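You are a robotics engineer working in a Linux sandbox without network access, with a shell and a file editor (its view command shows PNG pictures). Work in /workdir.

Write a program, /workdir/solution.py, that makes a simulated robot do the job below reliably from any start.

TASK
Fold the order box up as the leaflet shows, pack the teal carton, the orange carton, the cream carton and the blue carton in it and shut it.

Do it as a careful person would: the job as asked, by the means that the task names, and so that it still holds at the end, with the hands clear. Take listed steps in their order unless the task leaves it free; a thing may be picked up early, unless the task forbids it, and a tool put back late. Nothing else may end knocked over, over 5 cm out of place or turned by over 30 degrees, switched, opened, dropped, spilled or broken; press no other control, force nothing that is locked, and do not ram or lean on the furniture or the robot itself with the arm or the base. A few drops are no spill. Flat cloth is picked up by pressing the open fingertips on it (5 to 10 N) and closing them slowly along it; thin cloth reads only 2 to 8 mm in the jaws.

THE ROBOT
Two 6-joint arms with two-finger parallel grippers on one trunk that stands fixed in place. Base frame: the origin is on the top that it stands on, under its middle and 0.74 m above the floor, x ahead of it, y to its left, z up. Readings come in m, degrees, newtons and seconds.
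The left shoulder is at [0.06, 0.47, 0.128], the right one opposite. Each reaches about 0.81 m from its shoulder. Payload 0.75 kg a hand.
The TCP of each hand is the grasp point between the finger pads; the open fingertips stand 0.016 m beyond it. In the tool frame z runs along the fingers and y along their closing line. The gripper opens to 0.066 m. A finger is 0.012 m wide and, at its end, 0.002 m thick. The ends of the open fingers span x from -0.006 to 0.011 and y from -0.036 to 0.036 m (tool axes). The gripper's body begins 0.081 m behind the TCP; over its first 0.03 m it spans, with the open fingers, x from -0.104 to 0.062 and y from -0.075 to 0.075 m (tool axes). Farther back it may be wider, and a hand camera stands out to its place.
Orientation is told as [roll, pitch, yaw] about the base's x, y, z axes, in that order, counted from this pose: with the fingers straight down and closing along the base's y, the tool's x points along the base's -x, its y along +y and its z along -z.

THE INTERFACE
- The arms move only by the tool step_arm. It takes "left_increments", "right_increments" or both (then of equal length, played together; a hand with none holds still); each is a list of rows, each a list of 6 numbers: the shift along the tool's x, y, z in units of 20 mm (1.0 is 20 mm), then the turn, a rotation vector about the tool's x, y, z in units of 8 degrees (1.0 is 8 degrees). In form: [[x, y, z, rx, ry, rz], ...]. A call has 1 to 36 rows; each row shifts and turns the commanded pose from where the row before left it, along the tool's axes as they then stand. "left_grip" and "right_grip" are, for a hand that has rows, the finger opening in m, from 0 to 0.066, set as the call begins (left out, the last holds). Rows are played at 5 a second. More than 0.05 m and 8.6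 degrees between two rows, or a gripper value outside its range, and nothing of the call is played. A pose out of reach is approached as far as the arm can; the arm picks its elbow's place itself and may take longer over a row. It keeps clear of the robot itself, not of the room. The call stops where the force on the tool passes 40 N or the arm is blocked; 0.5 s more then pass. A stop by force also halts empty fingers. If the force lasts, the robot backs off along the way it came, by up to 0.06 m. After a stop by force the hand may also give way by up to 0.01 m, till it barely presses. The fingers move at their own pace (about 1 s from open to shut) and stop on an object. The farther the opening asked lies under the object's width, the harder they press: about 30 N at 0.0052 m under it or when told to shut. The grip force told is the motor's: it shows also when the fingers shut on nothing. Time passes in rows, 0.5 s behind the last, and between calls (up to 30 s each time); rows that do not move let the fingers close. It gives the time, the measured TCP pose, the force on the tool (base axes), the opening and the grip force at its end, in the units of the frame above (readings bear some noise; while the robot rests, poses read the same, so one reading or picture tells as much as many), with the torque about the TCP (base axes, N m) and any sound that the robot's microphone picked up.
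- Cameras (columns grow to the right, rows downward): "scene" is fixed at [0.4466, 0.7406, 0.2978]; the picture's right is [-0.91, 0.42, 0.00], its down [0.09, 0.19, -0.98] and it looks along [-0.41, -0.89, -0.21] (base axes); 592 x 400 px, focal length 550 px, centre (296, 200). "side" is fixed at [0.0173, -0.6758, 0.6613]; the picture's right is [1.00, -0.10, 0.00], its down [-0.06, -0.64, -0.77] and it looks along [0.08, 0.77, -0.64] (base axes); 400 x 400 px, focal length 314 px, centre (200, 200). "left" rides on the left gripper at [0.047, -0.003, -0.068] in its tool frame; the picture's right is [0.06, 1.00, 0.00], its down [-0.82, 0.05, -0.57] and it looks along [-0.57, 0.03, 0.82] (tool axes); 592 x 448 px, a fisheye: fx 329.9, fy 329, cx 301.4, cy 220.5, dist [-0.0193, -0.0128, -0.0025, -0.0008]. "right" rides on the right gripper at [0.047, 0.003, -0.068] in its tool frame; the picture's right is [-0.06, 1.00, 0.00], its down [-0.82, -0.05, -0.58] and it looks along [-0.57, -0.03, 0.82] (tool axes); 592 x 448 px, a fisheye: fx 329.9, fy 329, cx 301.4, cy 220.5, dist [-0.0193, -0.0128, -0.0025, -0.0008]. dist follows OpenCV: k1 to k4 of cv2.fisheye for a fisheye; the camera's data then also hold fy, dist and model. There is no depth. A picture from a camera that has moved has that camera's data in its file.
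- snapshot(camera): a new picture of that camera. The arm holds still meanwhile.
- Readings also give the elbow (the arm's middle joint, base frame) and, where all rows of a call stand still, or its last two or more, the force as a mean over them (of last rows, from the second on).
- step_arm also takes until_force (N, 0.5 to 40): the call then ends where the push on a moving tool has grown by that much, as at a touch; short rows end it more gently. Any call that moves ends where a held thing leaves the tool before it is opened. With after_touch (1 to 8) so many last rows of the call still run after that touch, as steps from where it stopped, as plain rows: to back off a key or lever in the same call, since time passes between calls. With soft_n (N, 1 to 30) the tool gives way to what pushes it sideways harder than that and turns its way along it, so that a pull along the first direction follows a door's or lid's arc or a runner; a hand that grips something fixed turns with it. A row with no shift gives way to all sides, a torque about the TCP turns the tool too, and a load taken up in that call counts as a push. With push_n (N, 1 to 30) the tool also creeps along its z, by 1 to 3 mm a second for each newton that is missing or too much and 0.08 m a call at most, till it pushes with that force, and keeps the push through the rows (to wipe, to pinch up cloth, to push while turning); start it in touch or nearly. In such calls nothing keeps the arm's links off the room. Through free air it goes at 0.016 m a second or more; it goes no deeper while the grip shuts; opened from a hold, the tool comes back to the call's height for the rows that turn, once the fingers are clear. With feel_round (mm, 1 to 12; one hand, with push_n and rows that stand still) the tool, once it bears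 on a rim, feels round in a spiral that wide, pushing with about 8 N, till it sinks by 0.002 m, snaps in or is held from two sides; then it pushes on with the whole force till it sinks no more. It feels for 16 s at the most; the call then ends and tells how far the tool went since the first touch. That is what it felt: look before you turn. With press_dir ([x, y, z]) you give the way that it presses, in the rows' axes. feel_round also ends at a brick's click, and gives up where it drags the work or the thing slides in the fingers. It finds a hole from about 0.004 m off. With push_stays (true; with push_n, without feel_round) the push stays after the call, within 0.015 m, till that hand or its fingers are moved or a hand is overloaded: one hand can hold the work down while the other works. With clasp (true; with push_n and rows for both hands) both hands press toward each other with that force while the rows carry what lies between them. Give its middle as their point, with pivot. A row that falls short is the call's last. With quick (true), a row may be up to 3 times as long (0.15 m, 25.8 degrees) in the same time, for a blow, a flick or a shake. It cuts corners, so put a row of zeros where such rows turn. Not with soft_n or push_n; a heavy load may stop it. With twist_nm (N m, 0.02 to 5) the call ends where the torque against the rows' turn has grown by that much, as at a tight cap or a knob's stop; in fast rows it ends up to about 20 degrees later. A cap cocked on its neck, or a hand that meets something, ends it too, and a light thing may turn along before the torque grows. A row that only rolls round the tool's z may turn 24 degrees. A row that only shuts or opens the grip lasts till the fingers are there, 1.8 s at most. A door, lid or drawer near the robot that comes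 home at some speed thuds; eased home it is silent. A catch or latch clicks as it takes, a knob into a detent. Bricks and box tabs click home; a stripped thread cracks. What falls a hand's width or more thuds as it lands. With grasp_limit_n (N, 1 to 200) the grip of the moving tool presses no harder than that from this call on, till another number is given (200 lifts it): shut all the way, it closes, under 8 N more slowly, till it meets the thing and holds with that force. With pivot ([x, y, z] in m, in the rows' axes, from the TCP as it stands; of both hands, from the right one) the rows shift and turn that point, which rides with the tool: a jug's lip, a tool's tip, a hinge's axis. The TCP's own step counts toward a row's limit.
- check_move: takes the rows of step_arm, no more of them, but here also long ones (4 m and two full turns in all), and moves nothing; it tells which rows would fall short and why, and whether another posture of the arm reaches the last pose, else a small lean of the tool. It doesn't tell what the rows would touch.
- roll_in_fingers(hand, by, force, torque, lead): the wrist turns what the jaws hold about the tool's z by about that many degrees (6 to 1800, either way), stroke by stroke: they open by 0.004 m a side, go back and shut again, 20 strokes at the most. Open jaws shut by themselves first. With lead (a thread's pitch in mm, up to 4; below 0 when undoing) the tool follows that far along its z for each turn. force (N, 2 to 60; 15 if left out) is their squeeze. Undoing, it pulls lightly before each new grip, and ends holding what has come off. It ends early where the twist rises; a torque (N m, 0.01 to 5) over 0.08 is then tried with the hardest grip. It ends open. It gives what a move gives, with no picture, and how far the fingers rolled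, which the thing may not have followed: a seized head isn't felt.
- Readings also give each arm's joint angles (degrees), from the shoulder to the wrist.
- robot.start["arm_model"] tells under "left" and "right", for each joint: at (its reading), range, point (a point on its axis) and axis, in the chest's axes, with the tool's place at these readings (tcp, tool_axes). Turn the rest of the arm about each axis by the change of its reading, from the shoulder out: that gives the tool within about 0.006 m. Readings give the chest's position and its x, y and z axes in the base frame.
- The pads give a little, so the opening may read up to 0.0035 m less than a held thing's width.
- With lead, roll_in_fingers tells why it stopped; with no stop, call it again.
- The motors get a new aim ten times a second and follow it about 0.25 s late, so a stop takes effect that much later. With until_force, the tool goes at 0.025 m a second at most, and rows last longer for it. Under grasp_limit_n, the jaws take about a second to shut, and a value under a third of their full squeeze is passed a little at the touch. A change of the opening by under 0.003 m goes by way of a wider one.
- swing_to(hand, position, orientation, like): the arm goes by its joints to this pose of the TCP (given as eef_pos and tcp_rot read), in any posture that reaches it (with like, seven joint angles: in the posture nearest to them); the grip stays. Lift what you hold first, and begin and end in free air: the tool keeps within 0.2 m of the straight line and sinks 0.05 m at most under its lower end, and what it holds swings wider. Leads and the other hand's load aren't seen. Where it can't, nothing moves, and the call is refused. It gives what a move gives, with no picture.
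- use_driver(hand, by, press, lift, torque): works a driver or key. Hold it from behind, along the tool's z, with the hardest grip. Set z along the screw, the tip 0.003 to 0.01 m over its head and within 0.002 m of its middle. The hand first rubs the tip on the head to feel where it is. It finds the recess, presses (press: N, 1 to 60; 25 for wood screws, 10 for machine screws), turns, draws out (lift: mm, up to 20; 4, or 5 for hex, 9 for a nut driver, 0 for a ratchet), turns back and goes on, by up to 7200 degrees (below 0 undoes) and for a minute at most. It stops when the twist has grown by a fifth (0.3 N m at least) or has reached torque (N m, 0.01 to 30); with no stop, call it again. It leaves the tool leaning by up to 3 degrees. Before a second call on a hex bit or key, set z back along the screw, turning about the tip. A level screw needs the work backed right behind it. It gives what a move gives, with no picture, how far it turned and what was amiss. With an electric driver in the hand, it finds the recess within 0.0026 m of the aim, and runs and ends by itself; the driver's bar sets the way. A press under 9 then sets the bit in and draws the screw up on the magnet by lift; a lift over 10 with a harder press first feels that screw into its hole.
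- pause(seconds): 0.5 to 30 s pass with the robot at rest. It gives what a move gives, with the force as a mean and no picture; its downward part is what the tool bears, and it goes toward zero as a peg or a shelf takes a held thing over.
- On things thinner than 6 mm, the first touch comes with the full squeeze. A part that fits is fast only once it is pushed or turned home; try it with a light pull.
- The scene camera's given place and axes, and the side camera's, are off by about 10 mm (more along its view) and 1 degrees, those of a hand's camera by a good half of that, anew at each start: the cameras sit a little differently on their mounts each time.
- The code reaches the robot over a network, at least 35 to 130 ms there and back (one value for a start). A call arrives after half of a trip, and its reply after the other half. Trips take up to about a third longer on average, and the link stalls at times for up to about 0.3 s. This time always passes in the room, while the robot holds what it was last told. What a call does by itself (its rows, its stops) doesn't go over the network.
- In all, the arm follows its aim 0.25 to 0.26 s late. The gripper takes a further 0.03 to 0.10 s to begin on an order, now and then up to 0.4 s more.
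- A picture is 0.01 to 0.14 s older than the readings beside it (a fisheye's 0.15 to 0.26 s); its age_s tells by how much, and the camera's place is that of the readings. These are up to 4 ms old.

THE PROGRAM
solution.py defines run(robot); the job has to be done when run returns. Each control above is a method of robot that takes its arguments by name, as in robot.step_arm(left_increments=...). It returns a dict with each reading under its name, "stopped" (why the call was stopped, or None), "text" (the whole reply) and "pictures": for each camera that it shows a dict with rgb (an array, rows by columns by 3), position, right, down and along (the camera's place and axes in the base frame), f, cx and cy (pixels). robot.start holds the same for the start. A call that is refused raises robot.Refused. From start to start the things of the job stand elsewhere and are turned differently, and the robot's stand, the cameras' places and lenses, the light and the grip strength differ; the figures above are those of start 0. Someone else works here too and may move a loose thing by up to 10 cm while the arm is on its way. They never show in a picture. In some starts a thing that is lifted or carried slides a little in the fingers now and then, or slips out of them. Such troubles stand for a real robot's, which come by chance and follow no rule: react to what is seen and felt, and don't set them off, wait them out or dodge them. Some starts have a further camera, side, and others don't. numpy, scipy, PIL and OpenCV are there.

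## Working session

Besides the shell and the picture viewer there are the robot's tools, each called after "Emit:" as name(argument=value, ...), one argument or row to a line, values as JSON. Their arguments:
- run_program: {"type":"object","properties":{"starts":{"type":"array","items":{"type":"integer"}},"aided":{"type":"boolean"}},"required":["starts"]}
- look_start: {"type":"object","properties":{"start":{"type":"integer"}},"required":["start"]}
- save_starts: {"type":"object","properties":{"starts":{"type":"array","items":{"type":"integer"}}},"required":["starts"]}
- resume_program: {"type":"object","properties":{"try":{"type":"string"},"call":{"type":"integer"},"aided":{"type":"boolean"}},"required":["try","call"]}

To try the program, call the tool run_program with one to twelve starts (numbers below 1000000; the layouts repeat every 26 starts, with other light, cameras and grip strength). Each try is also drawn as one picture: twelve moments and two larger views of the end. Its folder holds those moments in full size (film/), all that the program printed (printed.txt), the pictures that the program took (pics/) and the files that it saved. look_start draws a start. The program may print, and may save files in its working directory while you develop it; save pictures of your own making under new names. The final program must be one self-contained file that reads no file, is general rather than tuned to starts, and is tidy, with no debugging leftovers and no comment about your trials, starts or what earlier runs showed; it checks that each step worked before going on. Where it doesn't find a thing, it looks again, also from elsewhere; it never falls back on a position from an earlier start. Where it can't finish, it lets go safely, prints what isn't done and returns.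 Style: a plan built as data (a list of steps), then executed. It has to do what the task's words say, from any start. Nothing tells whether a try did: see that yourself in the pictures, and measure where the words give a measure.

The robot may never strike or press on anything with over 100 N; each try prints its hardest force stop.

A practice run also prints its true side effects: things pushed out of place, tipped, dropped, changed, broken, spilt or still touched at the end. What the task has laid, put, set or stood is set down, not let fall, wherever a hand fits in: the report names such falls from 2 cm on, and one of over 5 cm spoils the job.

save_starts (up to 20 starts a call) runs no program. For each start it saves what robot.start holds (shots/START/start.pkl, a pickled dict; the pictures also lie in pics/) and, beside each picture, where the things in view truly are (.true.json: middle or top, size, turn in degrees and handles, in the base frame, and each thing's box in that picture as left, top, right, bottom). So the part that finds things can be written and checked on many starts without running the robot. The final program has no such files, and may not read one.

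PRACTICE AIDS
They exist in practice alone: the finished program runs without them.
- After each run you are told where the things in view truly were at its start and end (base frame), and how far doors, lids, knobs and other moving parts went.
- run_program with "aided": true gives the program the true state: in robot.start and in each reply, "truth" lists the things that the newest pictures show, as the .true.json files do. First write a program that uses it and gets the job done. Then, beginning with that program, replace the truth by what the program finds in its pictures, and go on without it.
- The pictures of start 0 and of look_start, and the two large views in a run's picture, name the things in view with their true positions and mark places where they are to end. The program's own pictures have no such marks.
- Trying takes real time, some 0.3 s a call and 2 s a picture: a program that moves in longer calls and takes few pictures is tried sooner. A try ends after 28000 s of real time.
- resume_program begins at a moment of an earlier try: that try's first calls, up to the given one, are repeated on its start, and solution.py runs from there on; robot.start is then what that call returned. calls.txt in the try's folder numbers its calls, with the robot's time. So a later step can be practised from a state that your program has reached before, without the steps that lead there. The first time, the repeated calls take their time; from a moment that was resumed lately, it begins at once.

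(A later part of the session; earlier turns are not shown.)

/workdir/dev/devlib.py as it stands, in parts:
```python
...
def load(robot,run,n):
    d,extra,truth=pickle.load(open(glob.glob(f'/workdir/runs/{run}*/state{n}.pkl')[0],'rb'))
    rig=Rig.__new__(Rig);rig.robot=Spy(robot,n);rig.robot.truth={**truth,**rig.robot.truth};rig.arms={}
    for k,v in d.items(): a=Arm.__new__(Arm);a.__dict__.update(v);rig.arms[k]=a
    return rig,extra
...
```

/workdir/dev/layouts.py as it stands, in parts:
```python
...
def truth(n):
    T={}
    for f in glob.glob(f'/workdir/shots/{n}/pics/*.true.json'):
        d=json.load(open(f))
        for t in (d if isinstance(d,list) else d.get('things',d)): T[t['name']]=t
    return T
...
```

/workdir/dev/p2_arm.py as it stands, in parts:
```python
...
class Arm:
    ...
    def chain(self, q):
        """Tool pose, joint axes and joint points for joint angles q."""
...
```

Emit:
resume_program(
  try="018_start24",
  call=23,
  aided=true,
)

```text
start 24: the program crashed; ended at 107 s after 44 calls; force stops 1, the hardest at 40 N; side effects: order is still touched; order right side is still touched; order right front ear is still touched; picture: runs/031_start24/film.png
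truly, at the start (base frame, m): order box middle [0.165, 0.116, 0.002], turned -100.0 degrees; teal carton middle [0.073, -0.147, 0.014], turned -93.0 degrees; order box inside top [0.167, 0.116, 0.003], turned -100.0 degrees; orange carton middle [0.064, -0.226, 0.013], turned -99.0 degrees; cream carton middle [0.165, -0.157, 0.013], turned -99.0 degrees; blue carton middle [0.156, -0.237, 0.014], turned -93.0 degrees; order box left back ear middle [0.28, 0.218, 0.002], turned to 0.0 degrees (shut 90.0, open 0.0); order box left lid wing middle [0.37, 0.191, 0.002], turned to 0.0 degrees (shut 90.0, open 0.0); order box left side middle [0.186, 0.235, 0.002], turned to 0.0 degrees (shut 90.0, open 0.0); order box left front ear middle [0.09, 0.252, 0.002], turned to -0.0 degrees (shut 90.0, open 0.0); order box lid middle [0.348, 0.084, 0.002], turned to 0.0 degrees (shut 90.0, open 0.0); order box back wall middle [0.259, 0.099, 0.002], turned to -0.0 degrees (shut 90.0, open 0.0)
truly, at the end (base frame, m): order box middle [0.165, 0.119, 0.002], turned -100.0 degrees; teal carton middle [0.073, -0.147, 0.014], turned -93.0 degrees; order box inside top [0.167, 0.118, 0.003], turned -100.0 degrees; orange carton middle [0.064, -0.226, 0.013], turned -99.0 degrees; cream carton middle [0.165, -0.157, 0.013], turned -99.0 degrees; blue carton middle [0.156, -0.237, 0.014], turned -93.0 degrees; order box right side middle [0.146, 0.005, 0.017], turned to 40.0 degrees (shut 90.0, open 0.0); order box left side middle [0.183, 0.218, 0.025], turned to 80.9 degrees (shut 90.0, open 0.0); order box back wall middle [0.26, 0.102, 0.002], turned to 0.0 degrees (shut 90.0, open 0.0); order box right back ear middle [0.24, -0.011, 0.017], turned to 0.1 degrees (shut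 90.0, open 0.0); order box front wall middle [0.071, 0.135, 0.002], turned to 0.0 degrees (shut 90.0, open 0.0); order box right front ear middle [0.05, 0.021, 0.016], turned to -3.3 degrees (shut 90.0, open 0.0); order box left back ear middle [0.276, 0.202, 0.025], turned to -0.9 degrees (shut 90.0, open 0.0); order box wall top middle [0.044, 0.14, 0.002], turned to -0.0 degrees (shut 90.0, open 0.0); order box left front ear middle [0.087, 0.235, 0.025], turned to -0.9 degrees (shut 90.0, open 0.0); order box inner wall middle [0.018, 0.144, 0.002], turned to -0.0 degrees (shut 90.0, open 0.0)
truly, parts that move: order box left back ear turns from 90 (shut) to 0 (open) degrees: 0 at the start, -4.6 to 0.1 on the way, -0.9 at the end; order box left lid wing turns from 90 (shut) to 0 (open) degrees: 0 at the start, 0 to 0 on the way, 0 at the end; order box left side turns from 90 (shut) to 0 (open) degrees: 0 at the start, 0 to 136.8 on the way, 80.9 at the end; order box left front ear turns from 90 (shut) to 0 (open) degrees: -0 at the start, -4.7 to -0 on the way, -0.9 at the end; order box lid turns from 90 (shut) to 0 (open) degrees: 0 at the start, 0 to 0 on the way, 0 at the end; order box back wall turns from 90 (shut) to 0 (open) degrees: -0 at the start, -0 to 0.1 on the way, 0 at the end; order box right back ear turns from 90 (shut) to 0 (open) degrees: 0 at the start, 0 to 0.1 on the way, 0.1 at the end; order box right lid wing turns from 90 (shut) to 0 (open) degrees: 0 at the start, 0 to 0 on the way, 0 at the end
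26 hold r at[2 2 6] e[1.8 2.3 1.9] F[10  1 24] w0.0 g23.8 box [0.165, 0.116, 0.002] -100.0 t0 
crack z0=1.2 g4.0 g6.7 x0=1.3 |0 g8.6 |1 g8.4 |5 g6.6 |10 g9.0 |13 g8.7 |18 g8.2 |21 g8.1 |23 g8.0 |29 g8.5 |34 g0.0 N18 box [0.165, 0.116, 0.002] -100.0 t0 ls=9
43 scoop l at[-120   -2   22] e[ 0.8  1.  -0.9] F[-7 -6  5] w54.9 g0.0 box [0.165, 0.116, 0.002] -100.0 t0 ls=10
44 fold l at[-55  -2  47] e[-0.5  1.2 -2.6] F[-11  -5   6] w55.3 g0.5 box [0.165, 0.116, 0.002] -100.0 t0 lbe=-1 ls=135 lfe=-1
  wait box [0.165, 0.116, 0.002] -100.0 t0 lbe=-5 ls=137 lfe=-5
46 back l at[-105   -3   44] e[ 0.1  0.4 -1.6] F[2 1 5] w55.0 g0.1 box [0.165, 0.116, 0.002] -100.0 t0 lbe=-1 ls=81 lfe=-1
47 up l at[-125   -1  104] e[-0.1  2.6 -1.6] F[ 0 -1 -6] w55.0 g0.1 | r at[-1  4 70] e[-1.1  3.9 -4.3] F[-1 -1 -6] w0.0 g23.6 box [0.165, 0.117, 0.002] -100.0 t0 lbe=-1 ls=81 lfe=-1
50 hold l at[-10   0   6] e[ 0.3 -0.2  1.2] F[-3  2 28] w0.0 g25.5 box [0.165, 0.117, 0.002] -100.0 t0 lbe=-1 ls=81 lfe=-1
crack z0=-0.1 g7.2 x0=0.4 |0 g7.9 |3 g8.7 |9 g8.0 |13 g8.2 |15 g8.3 |23 g8.2 |23 g7.5 |28 g8.4 |30 g8.3 |39 g0.0 N13 box [0.166, 0.117, 0.001] -100.0 t0 lbe=-1 ls=81 lfe=-1 rs=12
66 scoop r at[123  -6  23] e[1.  2.1 0.1] F[10 -1  1] w54.6 g0.3 box [0.166, 0.117, 0.001] -100.0 t0 lbe=-1 ls=81 lfe=-1 rs=12
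  !! 67 ['stopped in row 15 (right hand): the force on the tool passed its limit at 40 N (the readings are from after the stop); the commanded pose is now the measured one']
67 STOP l at[162 129   6] e[0. 0. 0.] F[0 3 2] w0.0 g25.2 | r at[136  15  38] e[0. 0. 0.] F[ 0  0 -2] w57.8 g2.0 box [0.165, 0.119, 0.002] -100.0 t0 lbe=-1 ls=81 lfe=-1 rs=40 rfe=-3
Traceback (most recent call last):
  File "solution.py", line 13, in run
    x.fold(a,C,.048,spin,132,skew,hold=10)
    ~~~~~~^^^^^^^^^^^^^^^^^^^^^^^^^^^^^^^^
  File "<string>", line 67, in fold
  File "<string>", line 22, in go
  File "<string>", line 73, in _strict
devlib.Trouble: stopped
```

```bash
cd /workdir
python3 - <<'E'
import pickle,numpy as np,sys
sys.path.insert(0,'dev')
from layouts import *
S=pickle.load(open('shots/24/start.pkl','rb'))
for n in HANDS:
    a=Arm(n,S);print(np.degrees(a.limits).T);T,ax,pt=a.chain(np.zeros(6));print(ax.round(2).tolist(),pt.round(3).tolist(),T.p.round(3),T.R.round(2).tolist())
for n in range(26):
    T=truth(n)
    t=T.get('order box leaflet')
    if t: print(n,t['centre'],t.get('size'),t['yaw'],t.get('tilt'),end=' | ')
E
```

```text
[[-172.5 -101.5    4.5 -172.5 -102.5 -172.5]
 [ 172.5   67.5  175.5  172.5  123.5  172.5]]
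[[0.0, 0.0, -1.0], [-0.0, 1.0, 0.0], [-0.0, 1.0, -0.0], [-0.0, -0.0, -1.0], [-0.0, 1.0, -0.0], [0.0, -0.0, -1.0]] [[0.06, 0.47, 0.08], [0.06, 0.47, 0.128], [0.12, 0.47, 0.428], [0.12, 0.47, 0.628], [0.12, 0.47, 0.728], [0.12, 0.47, 0.833]] [0.12 0.47 0.93] [[1.0, 0.0, -0.0], [-0.0, 1.0, 0.0], [0.0, -0.0, 1.0]]
[[-172.5 -101.5    4.5 -172.5 -102.5 -172.5]
 [ 172.5   67.5  175.5  172.5  123.5  172.5]]
[[0.0, 0.0, 1.0], [0.0, 1.0, 0.0], [0.0, 1.0, -0.0], [-0.0, 0.0, 1.0], [0.0, 1.0, -0.0], [-0.0, 0.0, 1.0]] [[0.06, -0.47, 0.08], [0.06, -0.47, 0.128], [0.12, -0.47, 0.428], [0.12, -0.47, 0.628], [0.12, -0.47, 0.728], [0.12, -0.47, 0.833]] [ 0.12 -0.47  0.93] [[1.0, -0.0, -0.0], [0.0, 1.0, 0.0], [0.0, -0.0, 1.0]]
7 [0.588, 0.142, 0.133] [0.42, 0.193, 0.265] -80.0 0 | 9 [0.564, 0.041, 0.133] [0.42, 0.193, 0.265] -87.0 0 | 15 [0.58, 0.132, 0.133] [0.42, 0.193, 0.265] -82.0 0 | 18 [0.606, 0.111, 0.133] [0.42, 0.193, 0.265] -107.0 0 | 22 [0.564, 0.126, 0.133] [0.42, 0.193, 0.265] -77.0 0 | 
```

```bash
cd /workdir; ls -la dev; wc -l dev/*.py
```

```text
total 96
drwxr-xr-x 3 agent agent  4096 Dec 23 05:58 .
drwxr-xr-x 8 agent agent  4096 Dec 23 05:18 ..
drwxr-xr-x 2 agent agent  4096 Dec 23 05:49 __pycache__
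-rw-r--r-- 1 agent agent   694 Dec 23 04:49 cam0.py
-rw-r--r-- 1 agent agent  2986 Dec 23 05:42 coll.py
-rw-r--r-- 1 agent agent  2959 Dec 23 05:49 devlib.py
-rw-r--r-- 1 agent agent  1080 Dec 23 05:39 hand.py
-rw-r--r-- 1 agent agent  1177 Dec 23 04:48 kin.py
-rw-r--r-- 1 agent agent  1509 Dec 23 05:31 layouts.py
-rw-r--r-- 1 agent agent  3198 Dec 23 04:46 lib0.py
-rw-r--r-- 1 agent agent   970 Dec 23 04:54 mont.py
-rw-r--r-- 1 agent agent  3272 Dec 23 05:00 p1_base.py
-rw-r--r-- 1 agent agent  9819 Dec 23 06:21 p2_arm.py
-rw-r--r-- 1 agent agent  3755 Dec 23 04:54 p3_box.py
-rw-r--r-- 1 agent agent 10038 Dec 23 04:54 p4_vision.py
-rw-r--r-- 1 agent agent   774 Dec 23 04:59 plot.py
-rw-r--r-- 1 agent agent  1529 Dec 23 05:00 survey0.py
-rw-r--r-- 1 agent agent  1100 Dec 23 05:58 tops.py
-rw-r--r-- 1 agent agent  4358 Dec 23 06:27 x_fold.py
   13 dev/cam0.py
   47 dev/coll.py
   49 dev/devlib.py
   17 dev/hand.py
   25 dev/kin.py
   26 dev/layouts.py
   55 dev/lib0.py
   13 dev/mont.py
  104 dev/p1_base.py
  200 dev/p2_arm.py
   72 dev/p3_box.py
  183 dev/p4_vision.py
   10 dev/plot.py
   27 dev/survey0.py
   18 dev/tops.py
   75 dev/x_fold.py
  934 total
```

```bash
cd /workdir; cat dev/p1_base.py dev/p2_arm.py
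```

```text
import numpy as np
import cv2
from scipy.ndimage import gaussian_filter, map_coordinates
from scipy.optimize import least_squares
from scipy.spatial.transform import Rotation

HANDS = ("left", "right")
DOWN = np.diag([-1.0, 1.0, -1.0])
UP = np.array([0.0, 0.0, 1.0])
TIP = np.array([0.0038, 0.0, 0.016])  # middle of the fingertips, in the tool frame
OPEN = 0.066


class Trouble(Exception):
    """A step that cannot be finished."""


# ---------------------------------------------------------------- geometry

def turn(axis, angle):
    """Rotation matrix about a unit axis; the angle is in radians."""
    x, y, z = axis
    c, s = np.cos(angle), np.sin(angle)
    d = 1 - c
    return np.array([[c + x * x * d, x * y * d - z * s, x * z * d + y * s],
                     [x * y * d + z * s, c + y * y * d, y * z * d - x * s],
                     [x * z * d - y * s, y * z * d + x * s, c + z * z * d]])


def rot_x(degrees):
    return turn((1, 0, 0), np.radians(degrees))


def rot_y(degrees):
    return turn((0, 1, 0), np.radians(degrees))


def rot_z(degrees):
    return turn((0, 0, 1), np.radians(degrees))


def exp_rot(vector):
    angle = np.sqrt(vector @ vector)
    return turn(vector / angle, angle) if angle > 1e-12 else np.eye(3)


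def log_rot(matrix):
    skew = np.array([matrix[2, 1] - matrix[1, 2], matrix[0, 2] - matrix[2, 0], matrix[1, 0] - matrix[0, 1]]) / 2
    sine, cosine = np.sqrt(skew @ skew), (np.trace(matrix) - 1) / 2
    if cosine < -0.9:
        return Rotation.from_matrix(matrix).as_rotvec()
    return skew * (np.arctan2(sine, cosine) / sine if sine > 1e-12 else 1.0)


def nearest_rotation(matrix):
    u, _, v = np.linalg.svd(matrix)
    return u @ v


def wrap(degrees, period=360.0):
    return (degrees + period / 2) % period - period / 2


def hand_rot(heading, lean=0.0, spin=0.0):
    """Tool axes: the fingers lean from straight down toward the heading, then spin about themselves."""
    return rot_z(heading) @ rot_y(-lean) @ DOWN @ rot_z(spin)


class Pose:
    """A place p with axes R; as the aim of a hand, also the force that the hand is to exert there."""

    def __init__(self, p, R=np.eye(3), push=(0, 0, 0)):
        self.p, self.R, self.push = np.asarray(p, float), R, np.asarray(push, float)

    def __matmul__(self, other):
        if isinstance(other, Pose):
            return Pose(self.p + self.R @ other.p, self.R @ other.R, self.R @ other.push)
        return np.asarray(other, float) @ self.R.T + self.p

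    def inv(self):
        return Pose(-self.R.T @ self.p, self.R.T)

    def shifted(self, by):
        return Pose(self.p + by, self.R, self.push)

    def pressing(self, newtons):
        return Pose(self.p, self.R, -newtons * UP)

    def toward(self, other, part):
        return Pose(self.p + (other.p - self.p) * part, self.R @ exp_rot(log_rot(self.R.T @ other.R) * part),
                    self.push + (other.push - self.push) * part)

    def gap(self, other):
        """Distance in m and angle in degrees."""
        return np.linalg.norm(other.p - self.p), np.degrees(np.linalg.norm(log_rot(self.R.T @ other.R)))

    @property
    def yaw(self):
        return np.degrees(np.arctan2(self.R[1, 0], self.R[0, 0]))


def on_table(x, y, yaw):
    return Pose([x, y, 0.0], rot_z(yaw))


# ---------------------------------------------------------------- arms

JOINTS = [0, 1, 3, 4, 5, 6]  # the third reading is no joint


class Arm:
    """One arm: its chain of joints, where it truly is for given readings, and how it trails its command."""

    def __init__(self, name, start):
        model, chest = start["arm_model"][name], np.array(start["chest position"])
        self.name = name
        self.at = np.radians(np.array(model["at"])[JOINTS])
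        self.points = np.array(model["point"])[JOINTS] + chest
        self.axes = np.array(model["axis"])[JOINTS]
        self.axes /= np.linalg.norm(self.axes, axis=1)[:, None]
        self.limits = np.radians(np.array(model["range"])[JOINTS]) + np.radians([2.5, -2.5])
        self.rest = Pose(np.array(model["tcp"]) + chest, nearest_rotation(np.array(model["tool_axes"]).T))
        side = 1 if name == "left" else -1
        self.nominal_mount = Pose([0.047, -0.003 * side, -0.068], rot_z(90 - 3.4 * side) @ rot_x(-35.1))
        self.errors = np.zeros(len(ERROR_SPREAD))
        self.trailing = []
        self.friction, self.bias = FRICTION.copy(), np.zeros(6)
        self.way = np.zeros(6)
        self.read(start)
        self.resync()

    def chain(self, q):
        """Tool pose, joint axes and joint points for joint angles q."""
        R, t, axes, points = np.eye(3), np.zeros(3), np.empty((6, 3)), np.empty((6, 3))
        for i in range(6):
            axes[i], points[i] = R @ self.axes[i], R @ self.points[i] + t
            R = R @ turn(self.axes[i], q[i] - self.at[i])
            t = points[i] - R @ self.points[i]
        return Pose(t, R) @ self.rest, axes, points

    def weight_torque(self, q):
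        """Rough torque of the arm's own weight about each joint."""
        tool, axes, points = self.chain(q)
        masses = [(1.0, (points[1] + points[2]) / 2, 1), (0.8, (points[2] + points[4]) / 2, 3),
                  (0.9, (points[4] + tool.p) / 2 - 0.01 * tool.R[:, 0], 5)]
        torque = np.zeros(6)
        for mass, centre, last in masses:
            lever = centre - points[:last + 1]
            torque[:last + 1] += 9.8 * mass * (lever[:, 0] * axes[:last + 1, 1] - lever[:, 1] * axes[:last + 1, 0])
        return torque

    def deviation(self, torque, way, errors):
        """How far the true joint angles lie from their readings: offset, flex and play."""
        loaded = np.tanh(torque / PLAY_TORQUE)
        return errors[:6] + errors[12:18] * torque + errors[18:24] * (loaded - way * (1 - loaded ** 2))

    def mount(self, errors=None):
        errors = self.errors if errors is None else errors
        return Pose(self.nominal_mount.p + errors[6:9], exp_rot(errors[9:12]) @ self.nominal_mount.R)

    def true_tool(self, q, way):
        return self.chain(q + self.deviation(self.weight_torque(q), way, self.errors))[0]

    def solve(self, tool, q):
        """Joint angles near q that put the chain's tool at a pose, and what is left over."""
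        q = q.copy()
        for _ in range(40):
            now, axes, points = self.chain(q)
            miss = np.r_[tool.p - now.p, 0.2 * log_rot(tool.R @ now.R.T)]
            if np.abs(miss).max() < 2e-6:
                break
            jac = np.vstack([np.cross(axes, now.p - points).T, 0.2 * axes.T])
            step = np.linalg.solve(jac.T @ jac + 1e-6 * np.eye(6), jac.T @ miss)
            q += step * min(1.0, 0.3 / np.abs(step).max())
        return q, np.linalg.norm(miss)

    def joints_for(self, tip, q, way):
        """Readings at which the fingertips truly stand at a pose."""
        off = self.deviation(self.weight_torque(q), way, self.errors)
        true, miss = self.solve(tip @ Pose(-TIP), q + off)
        q = true - self.deviation(self.weight_torque(true), way, self.errors)
        if miss > 1e-3 or np.any(q < self.limits[:, 0]) or np.any(q > self.limits[:, 1]):
            raise Trouble(f"the {self.name} arm does not reach {np.round(tip.p, 3)} (joints {np.degrees(q).round()})")
        return q

    def read(self, reply):
        name = self.name
        self.reading = Pose(reply[name + "_eef_pos"],
                            Rotation.from_euler("xyz", reply[name + "_tcp_rot"], degrees=True).as_matrix() @ DOWN)
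        self.angles = reply[name + "_joint angles"]
        q = np.radians(np.array(self.angles)[JOINTS])
        self.q = (q + self.solve(self.reading, q)[0]) / 2
        self.force = np.array(reply[name + "_wrist_force"])
        self.width = reply[name + "_grip_width"]
        self.squeeze = reply[name + "_grasp_force"]

    def resync(self):
        """Takes the measured pose as the commanded one."""
        self.command, self.q_command, self.q_goal = self.reading, self.q.copy(), self.q.copy()
        self.goal = self.tip

    @property
    def tip(self):
        return self.true_tool(self.q, self.way) @ Pose(TIP)

    @property
    def camera(self):
        return self.true_tool(self.q, self.way) @ self.mount()

    def effort(self, tip, q):
        """How far the soft joints have to be led on for the fingertips to exert their push."""
        _, axes, points = self.chain(q)
        return np.cross(axes, tip.p - points) @ tip.push / STIFFNESS

    def commands_for(self, tips):
        """Joint commands that lead the fingertips through poses, ahead by the friction and the sag."""
        q, way, anchor, plan = self.q_goal, self.way, self.q_goal + self.effort(self.goal, self.q_goal), []
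        for tip in tips:
            q = self.joints_for(tip, q, way)
            led = q + self.effort(tip, q)
            moved = np.abs(led - anchor) > np.radians(0.12)
            way, anchor = np.where(moved, np.sign(led - anchor), way), np.where(moved, led, anchor)
            plan.append((tip, q, way, led + self.friction * way - SAG * self.weight_torque(q) + self.bias))
        return plan

    def learn_trailing(self):
        """Refits friction and bias from how far the arm came to rest behind its command in free air."""
        self.trailing.append((self.way.copy(), self.q_command - self.q + SAG * self.weight_torque(self.q)))
        way, behind = (np.array(column) for column in zip(*self.trailing))
        for i in range(6):
            rows = np.vstack([np.c_[way[:, i], np.ones(len(way))], np.diag([2.0, 1.0])])
            self.friction[i], self.bias[i] = np.linalg.lstsq(rows, np.r_[behind[:, i], 2 * FRICTION[i], 0], rcond=None)[0]


FRICTION = np.radians([0.33, 0.48, 0.5, 0.15, 0.15, 0.3])
SAG = np.radians([0.0, 0.08, 0.11, 0.3, 0.0, 0.0])  # per N m
STIFFNESS = np.array([250.0, 250.0, 240.0, 80.0, 80.0, 40.0])  # N m per radian
PLAY_TORQUE = np.array([0.3, 0.3, 0.3, 0.08, 0.1, 0.03])
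ERROR_SPREAD = np.r_[np.radians([1.0, 1.0, 1.0, 2.0, 2.0, 2.0]), [0.005] * 3, np.radians([0.7] * 3),
                     np.radians([0.01, 0.08, 0.15, 0.6, 0.5, 0.1]), np.radians([0.2, 0.05, 0.05, 0.3, 0.3, 0.3])]


class Rig:
    """Both arms, moved through true fingertip poses."""

    def __init__(self, robot):
        self.robot = robot
        self.arms = {name: Arm(name, robot.start) for name in HANDS}

    def take(self, reply):
        for arm in self.arms.values():
            arm.read(reply)
        return reply

    def move(self, paths, grip=None, pace=0.02, swing=6.0, wait=0, **options):
        """Leads each arm in paths through its list of poses, in step; returns False if the move was stopped."""
        tips = {arm: [] for arm in paths}
        last = {arm: arm.goal for arm in paths}
        for i in range(max(len(path) for path in paths.values())):
            aims = {arm: path[min(i, len(path) - 1)] for arm, path in paths.items()}
            gaps = np.array([[*last[arm].gap(aims[arm]), np.linalg.norm(aims[arm].push - last[arm].push)] for arm in paths])
            count = max(1, int(np.ceil((gaps / [pace, swing, 6.5]).max() - 1e-6)))
            for arm in paths:
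                tips[arm] += [last[arm].toward(aims[arm], k / count) for k in range(1, count + 1)]
            last = aims
        plans = {arm: arm.commands_for(tips[arm] + [last[arm]] * wait) for arm in paths}
        for first in range(0, len(next(iter(plans.values()))), 36):
            if not self.play({arm: plan[first:first + 36] for arm, plan in plans.items()}, grip or {}, options):
                return False
        return True

    def play(self, plans, grip, options):
        call = dict(options)
        for arm, plan in plans.items():
            rows = []
            for arm.goal, arm.q_goal, arm.way, arm.q_command in plan:
                aim = arm.chain(arm.q_command)[0]
                step = arm.command.inv() @ aim
                rows.append([float(x) for x in np.r_[step.p / 0.02, np.degrees(log_rot(step.R)) / 8]])
                arm.command = aim
            call[arm.name + "_increments"] = rows
            if arm in grip:
                call[arm.name + "_grip"] = float(grip[arm])
        reply = self.take(self.robot.step_arm(**call))
        if reply["stopped"] or "out of reach" in reply["text"]:
            for arm in self.arms.values() if reply["stopped"] else plans:
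                arm.resync()
            return False
        for arm in plans:
            if np.abs(arm.q - arm.q_goal).max() > 0.2:
                arm.q_goal = arm.joints_for(arm.goal, arm.q, arm.way)
        return True

    def sync(self, arm):
        """Makes the commanded pose a known one. The arm has to be in free air."""
        aim = arm.chain(arm.q - SAG * arm.weight_torque(arm.q))[0]
        angles = Rotation.from_matrix(aim.R @ DOWN).as_euler("xyz", degrees=True)
        self.take(self.robot.swing_to(hand=arm.name, position=aim.p.tolist(), orientation=angles.tolist(), like=list(arm.angles)))
        arm.resync()
        arm.command = aim

    def picture(self, camera):
        return self.robot.snapshot(camera=camera)["pictures"][camera]
```

```bash
cd /workdir; cat dev/p3_box.py dev/p4_vision.py
```

```text
# ---------------------------------------------------------------- the box
# Box frame: the origin lies under the middle of the floor, u (x) runs to the box's right, v (y) toward its lid.

CARD = 0.003
HALF_WIDTH, HALF_DEPTH, WALL = 0.0965, 0.0715, 0.048


def mirrored(half):
    return half + [(-u, v) for u, v in half[::-1]]


def make_panels():
    """name: (parent, point on the crease, axis that folds it up, outline counter-clockwise), lying flat, in m."""
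    panels = {
        "floor": (None, (0, 0), (1, 0), mirrored([(96.5, -71.5), (96.5, 71.5)])),
        "front": ("floor", (0, -71.5), (-1, 0), mirrored([(97, -119.6), (97, -71.5)])),
        "top": ("front", (0, -119.6), (-1, 0), mirrored([(94.3, -126.6), (94.3, -119.6)])),
        "inner": ("top", (0, -126.6), (-1, 0), mirrored(
            [(37, -172.6), (38, -175.8), (69, -175.8), (70, -172.6), (90.8, -172.6), (94, -126.6)])),
        "back": ("floor", (0, 71.5), (1, 0), mirrored([(96.5, 71.5), (96.5, 119.6)])),
        "lid": ("back", (0, 119.6), (1, 0), mirrored([(92.2, 119.6), (92.2, 252.7)])),
        "flap": ("lid", (0, 252.7), (1, 0), mirrored([(86.8, 252.7), (75.5, 292.3)])),
    }
    right = {
        "side": ("floor", (96.5, 0), (0, -1), [(96.5, -68.3), (144.5, -68.3), (144.5, 68.3), (96.5, 68.3)]),
        "front ear": ("side", (0, -68.3), (-1, 0),
                      [(99.8, -128.4), (132.5, -128.4), (142.6, -108.3), (142.6, -68.3), (99.8, -68.3)]),
        "back ear": ("side", (0, 68.3), (1, 0),
                     [(99.6, 68.3), (142.6, 68.3), (142.6, 104), (132.4, 123.8), (99.6, 123.8)]),
        "wing": ("lid", (92.2, 0), (0, -1),
                 [(92.2, 126), (100, 127.5), (108, 133), (120, 146), (132, 169.5), (132, 230), (92.2, 245.8)]),
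    }
    for name, (parent, point, axis, outline) in right.items():
        for side, sign in (("right ", 1), ("left ", -1)):
            panels[side + name] = (side + parent if parent == "side" else parent, (point[0] * sign, point[1]),
                                   (axis[0], axis[1] * sign), [(u * sign, v) for u, v in outline[::sign]])
    return {name: (parent, np.r_[np.array(point) / 1000, CARD / 2], np.r_[axis, 0.0], np.array(outline) / 1000)
            for name, (parent, point, axis, outline) in panels.items()}


PANELS = make_panels()
SLOTS = [np.array([(a, -67), (a, -62.7), (b, -62.7), (b, -67)]) / 1000 for a, b in ((35.8, 71.5), (-71.5, -35.8))]


def panel_poses(angles):
    """Where each panel's flat outline goes when the creases stand at these angles (degrees; 0 if left out)."""
    poses = {}
    for name, (parent, point, axis, _) in PANELS.items():
        R = turn(axis, np.radians(angles.get(name, 0.0)))
        poses[name] = (poses[parent] if parent else Pose([0, 0, 0])) @ Pose(point - R @ point, R)
    return poses


def cut_edges():
    """Points along the cut edges: panel number, place on the flat sheet, outward normal."""
    rows = []
    for number, (name, (parent, point, axis, outline)) in enumerate(PANELS.items()):
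        creases = [(point, axis)] * bool(parent) + [(p, a) for up, p, a, _ in PANELS.values() if up == name]
        for ring in [outline] + (SLOTS if name == "floor" else []):
            for a, b in zip(ring, np.roll(ring, -1, axis=0)):
                length = np.linalg.norm(b - a)
                along = (b - a) / length
                if any(abs((a - p[:2]) @ [x[1], -x[0]]) + abs((b - p[:2]) @ [x[1], -x[0]]) < 1e-4 for p, x in creases):
                    continue
                rows += [(number, *(a + along * t), along[1], -along[0]) for t in np.arange(0.003, length - 0.002, 0.003)]
    rows = np.array(rows)
    return rows[:, 0].astype(int), rows[:, 1:3], rows[:, 3:5]


EDGE_PANEL, EDGE_PLACE, EDGE_NORMAL = cut_edges()


# ---------------------------------------------------------------- seeing

class View:
    """A picture of a hand camera, with the readings of its arm."""

    def __init__(self, picture, arm):
        self.arm, self.q, self.way, self.width = arm, arm.q.copy(), arm.way.copy(), arm.width
        self.torque = arm.weight_torque(self.q)
        self.rgb = np.asarray(picture["rgb"]).astype(np.float32)
        self.focal, self.centre = np.array([picture["f"], picture["fy"]]), np.array([picture["cx"], picture["cy"]])
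        self.dist = np.asarray(picture["dist"], float)
        self.grey = gaussian_filter(self.rgb.mean(axis=2), 0.6)
        self.white = float(np.percentile(self.rgb.min(axis=2), 92))
        dark = gaussian_filter(self.rgb.max(axis=2), 1.0) < max(45.0, 0.36 * self.white)
        dark = cv2.morphologyEx(dark.astype(np.uint8), cv2.MORPH_OPEN, np.ones((15, 15), np.uint8))
        self.blocked = cv2.dilate(dark, np.ones((11, 11), np.uint8))  # by the fingers or the lens's rim

    def camera(self, errors=None):
        arm = self.arm
        errors = arm.errors if errors is None else errors
        return arm.chain(self.q + arm.deviation(self.torque, self.way, errors))[0] @ arm.mount(errors)

    def pixels(self, points):
        """Pixels of points in the camera's frame."""
        off = np.hypot(points[..., 0], points[..., 1]) + 1e-12
        angle = np.arctan2(off, points[..., 2])
        square, k = np.minimum(angle, 1.2) ** 2, self.dist
        radius = angle * (1 + square * (k[0] + square * (k[1] + square * (k[2] + square * k[3]))))
        return self.centre + self.focal * points[..., :2] * (radius / off)[..., None]

    def rays(self, pixels):
        lens = np.array([[self.focal[0], 0, self.centre[0]], [0, self.focal[1], self.centre[1]], [0, 0, 1]])
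        flat = cv2.fisheye.undistortPoints(np.asarray(pixels, float).reshape(-1, 1, 2), lens, self.dist).reshape(-1, 2)
        return np.c_[flat, np.ones(len(flat))]

    @staticmethod
    def sample(image, pixels, outside=np.nan, order=1):
        return map_coordinates(image, [pixels[..., 1], pixels[..., 0]], order=order, cval=outside)

    def from_above(self, grid):
        """Colours seen at the places of a grid in the base frame, and where there is a free view."""
        pixels = self.pixels(self.camera().inv() @ grid).astype(np.float32)
        colours = cv2.remap(self.rgb, pixels[..., 0], pixels[..., 1], cv2.INTER_LINEAR)
        return colours, self.sample(self.blocked, pixels, outside=1, order=0) == 0


def finger_corners(view, side):
    """The two corners of one open fingertip (side -1: at the picture's left), in pixels."""
    light = gaussian_filter(view.rgb.max(axis=2), 0.7)
    roll = rot_z(3.4 if view.arm.name == "left" else -3.4)[:2, :2]
    shape = np.array([[60 * side, 26], [0, 0], [-4 * side, 29], [20 * side, 88]]) @ roll.T

    def along_edges(shape):
        rows = []
        for i in range(3):
            length = np.linalg.norm(shape[i + 1] - shape[i])
            way = (shape[i + 1] - shape[i]) / length
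            rows += [(*(shape[i] + way * t), -side * way[1], side * way[0], i) for t in np.arange(5, length - 4, 2.0)]
        rows = np.array(rows)
        return rows[:, :2], rows[:, 2:4], rows[:, 4]

    points, normals, _ = along_edges(shape)
    shifts = np.stack(np.meshgrid(np.arange(-60, 61, 2) + 301 + side * 118, np.arange(96, 230, 2)), -1).reshape(-1, 1, 2)
    outer, inner = (np.log(view.sample(light, shifts + points + k * normals, 0) + 15) for k in (3, -3))
    score = np.minimum(outer - inner, 0.6).mean(axis=1)
    if score.max() < 0.45:
        return None
    shape = shape + shifts[score.argmax(), 0]
    reach = np.arange(-6, 6.1, 0.25)
    for _ in range(2):
        points, normals, edge = along_edges(shape)
        profile = view.sample(light, points[:, None] + normals[:, None] * reach[:, None], 0)
        found = points + normals * reach[2:-2][(profile[:, 4:] - profile[:, :-4]).argmax(axis=1)][:, None]
        lines = [cv2.fitLine(found[edge == i].astype(np.float32), cv2.DIST_HUBER, 0.3, 0.01, 0.01).ravel() for i in range(3)]
        for i, (a, b) in enumerate(zip(lines, lines[1:]), 1):
            shape[i] = a[2:] + a[:2] * np.linalg.lstsq(np.array([a[:2], -b[:2]]).T, b[2:] - a[2:], rcond=None)[0][0]
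        for i, line in ((0, lines[0]), (3, lines[2])):
            shape[i] = line[2:] + line[:2] * ((shape[i] - line[2:]) @ line[:2])
    return shape[1:3]


def fingertips_in_camera(view):
    """The middle of the open fingertips in the camera's frame, or None."""
    corners = [finger_corners(view, side) for side in (-1, 1)]
    if corners[0] is None or corners[1] is None:
        return None
    across, middles = view.arm.nominal_mount.R[1] * view.width, []
    for a, b in zip(view.rays(corners[0]), view.rays(corners[1])):
        depth = np.linalg.lstsq(np.array([-a, b]).T, across, rcond=None)[0]
        middles.append((a * depth[0] + b * depth[1]) / 2)
    return np.mean(middles, axis=0) if abs(np.linalg.norm(middles[0] - middles[1]) - 0.0104) < 0.001 else None


def find_blank(views):
    """Rough pose of the flat blank: where its outline best covers what is white on the table."""
    cell = 0.004
    xs, ys = np.arange(-0.45, 0.75, cell), np.arange(-0.6, 0.6, cell)
    grid = np.stack([*np.meshgrid(xs, ys), np.full((len(ys), len(xs)), CARD)], -1)
    votes = np.zeros(grid.shape[:2], np.float32)
    for view in views:
        colours, free = view.from_above(grid)
        least = colours.min(axis=2)
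        near = np.linalg.norm(grid - view.camera().p, axis=2) < 0.7
        white = np.percentile(least[free & near], 93)
        votes += (free & near) * np.where((least > 0.68 * white) & (least > 0.75 * colours.max(axis=2)), 1, -1)
    votes, best, half = np.clip(votes, -1, 1).astype(np.float32), (-np.inf, None), 82
    for yaw in np.arange(-180, 180, 3.0):
        mask = np.zeros((2 * half + 1,) * 2, np.uint8)
        for *_, outline in PANELS.values():
            cv2.fillPoly(mask, [np.round((outline @ rot_z(yaw)[:2, :2].T / cell + half) * 8).astype(np.int32)], 1, shift=3)
        template = 2.0 * mask - cv2.dilate(mask, np.ones((13, 13), np.uint8))
        score = cv2.matchTemplate(votes, template.astype(np.float32), cv2.TM_CCORR) / np.abs(template).sum()
        row, column = np.unravel_index(score.argmax(), score.shape)
        if score.max() > best[0]:
            best = (score.max(), on_table(xs[column + half], ys[row + half], yaw))
    return best[1] if best[0] > 0.4 else None


def fit_flat(view, box, searches=(24, 14, 8, 4, 3)):
    """Pose of the camera in the frame of the flat blank and its information matrix; None if the edges do not fit."""
    points = np.c_[EDGE_PLACE, np.full(len(EDGE_PLACE), CARD)]
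    outward = np.c_[EDGE_NORMAL, np.zeros(len(points))]
    along = np.cross(UP, outward)
    camera = box.inv() @ view.camera()
    for search in searches:
        seen = camera.inv()
        pixels = view.pixels(seen @ points)
        normal = (view.pixels(seen @ (points + along * 1e-4)) - pixels)[:, ::-1] * [1, -1]
        normal *= np.sign(((view.pixels(seen @ (points + outward * 1e-4)) - pixels) * normal).sum(axis=1))[:, None]
        normal /= np.linalg.norm(normal, axis=1)[:, None] + 1e-12
        reach = np.arange(-search - 1, search + 1.1, 0.25)
        profile = view.sample(view.grey, pixels[:, None] + normal[:, None] * reach[:, None])
        drop = np.nan_to_num(profile[:, :-8] - profile[:, 8:])
        best = drop.argmax(axis=1)
        found = pixels + normal * reach[4:-4][best][:, None]
        free = view.sample(view.blocked, pixels, outside=1, order=0) == 0
        use = free & (view.sample(view.blocked, found, outside=1, order=0) == 0) & (drop.max(axis=1) > 0.08 * view.white)
        use &= (best > 0) & (best < drop.shape[1] - 1)
        if use.sum() < 60:
            return None

        def nudged(x):
            return Pose(camera.p + x[:3], exp_rot(x[3:]) @ camera.R)

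        def misses(x):
            return np.r_[((view.pixels(nudged(x).inv() @ points[use]) - found[use]) * normal[use]).sum(axis=1),
                         x * search * [20, 20, 20, 5, 5, 5]]

        fit = least_squares(misses, np.zeros(6), loss="cauchy", f_scale=search * 0.15, x_scale=0.01, max_nfev=15)
        camera = nudged(fit.x)
    view.share = (np.abs(fit.fun[:-6]) < 0.8).sum() / free.sum()
    return (camera, fit.jac.T @ fit.jac) if view.share > 0.55 else None


def calibrate(arms, sightings, tips, boxes):
    """Fits the arms' errors and the poses of the blank to sightings: (view, number of the pose, camera, information)."""
    count = len(ERROR_SPREAD)
    floor = np.diag(np.r_[[0.0005] * 3, np.radians([0.12] * 3)] ** 2)
    weights = [np.linalg.cholesky(np.linalg.inv(0.5 * np.linalg.inv(info) + floor)).T for *_, info in sightings]

    def unpack(x):
        errors = {arm: x[i * count:(i + 1) * count] * ERROR_SPREAD for i, arm in enumerate(arms)}
        moves = x[len(arms) * count:].reshape(-1, 3)
        return errors, [on_table(*(np.r_[box.p[:2], box.yaw] + move * [0.01, 0.01, 2])) for box, move in zip(boxes, moves)]

    def misses(x):
        errors, poses = unpack(x)
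        rows = [x[:len(arms) * count]]
        for (view, number, camera, _), weight in zip(sightings, weights):
            model = poses[number].inv() @ view.camera(errors[view.arm])
            rows.append(weight @ np.r_[model.p - camera.p, log_rot(model.R @ camera.R.T)])
        rows += [(arm.mount(errors[arm]) @ tips[arm] - TIP - [0, 0, 0.0003]) / 0.0004 for arm in arms if arm in tips]
        return np.concatenate(rows)

    first = np.r_[np.concatenate([arm.errors / ERROR_SPREAD for arm in arms]), np.zeros(3 * len(boxes))]
    fit = least_squares(misses, first, loss="soft_l1", f_scale=2.0, max_nfev=8, diff_step=None)
    errors, poses = unpack(fit.x)
    for arm in arms:
        arm.errors = errors[arm]
        arm.goal = arm.true_tool(arm.q_goal, arm.way) @ Pose(TIP)
    return poses, fit.fun[len(arms) * count:][:6 * len(sightings)].reshape(-1, 6)
```

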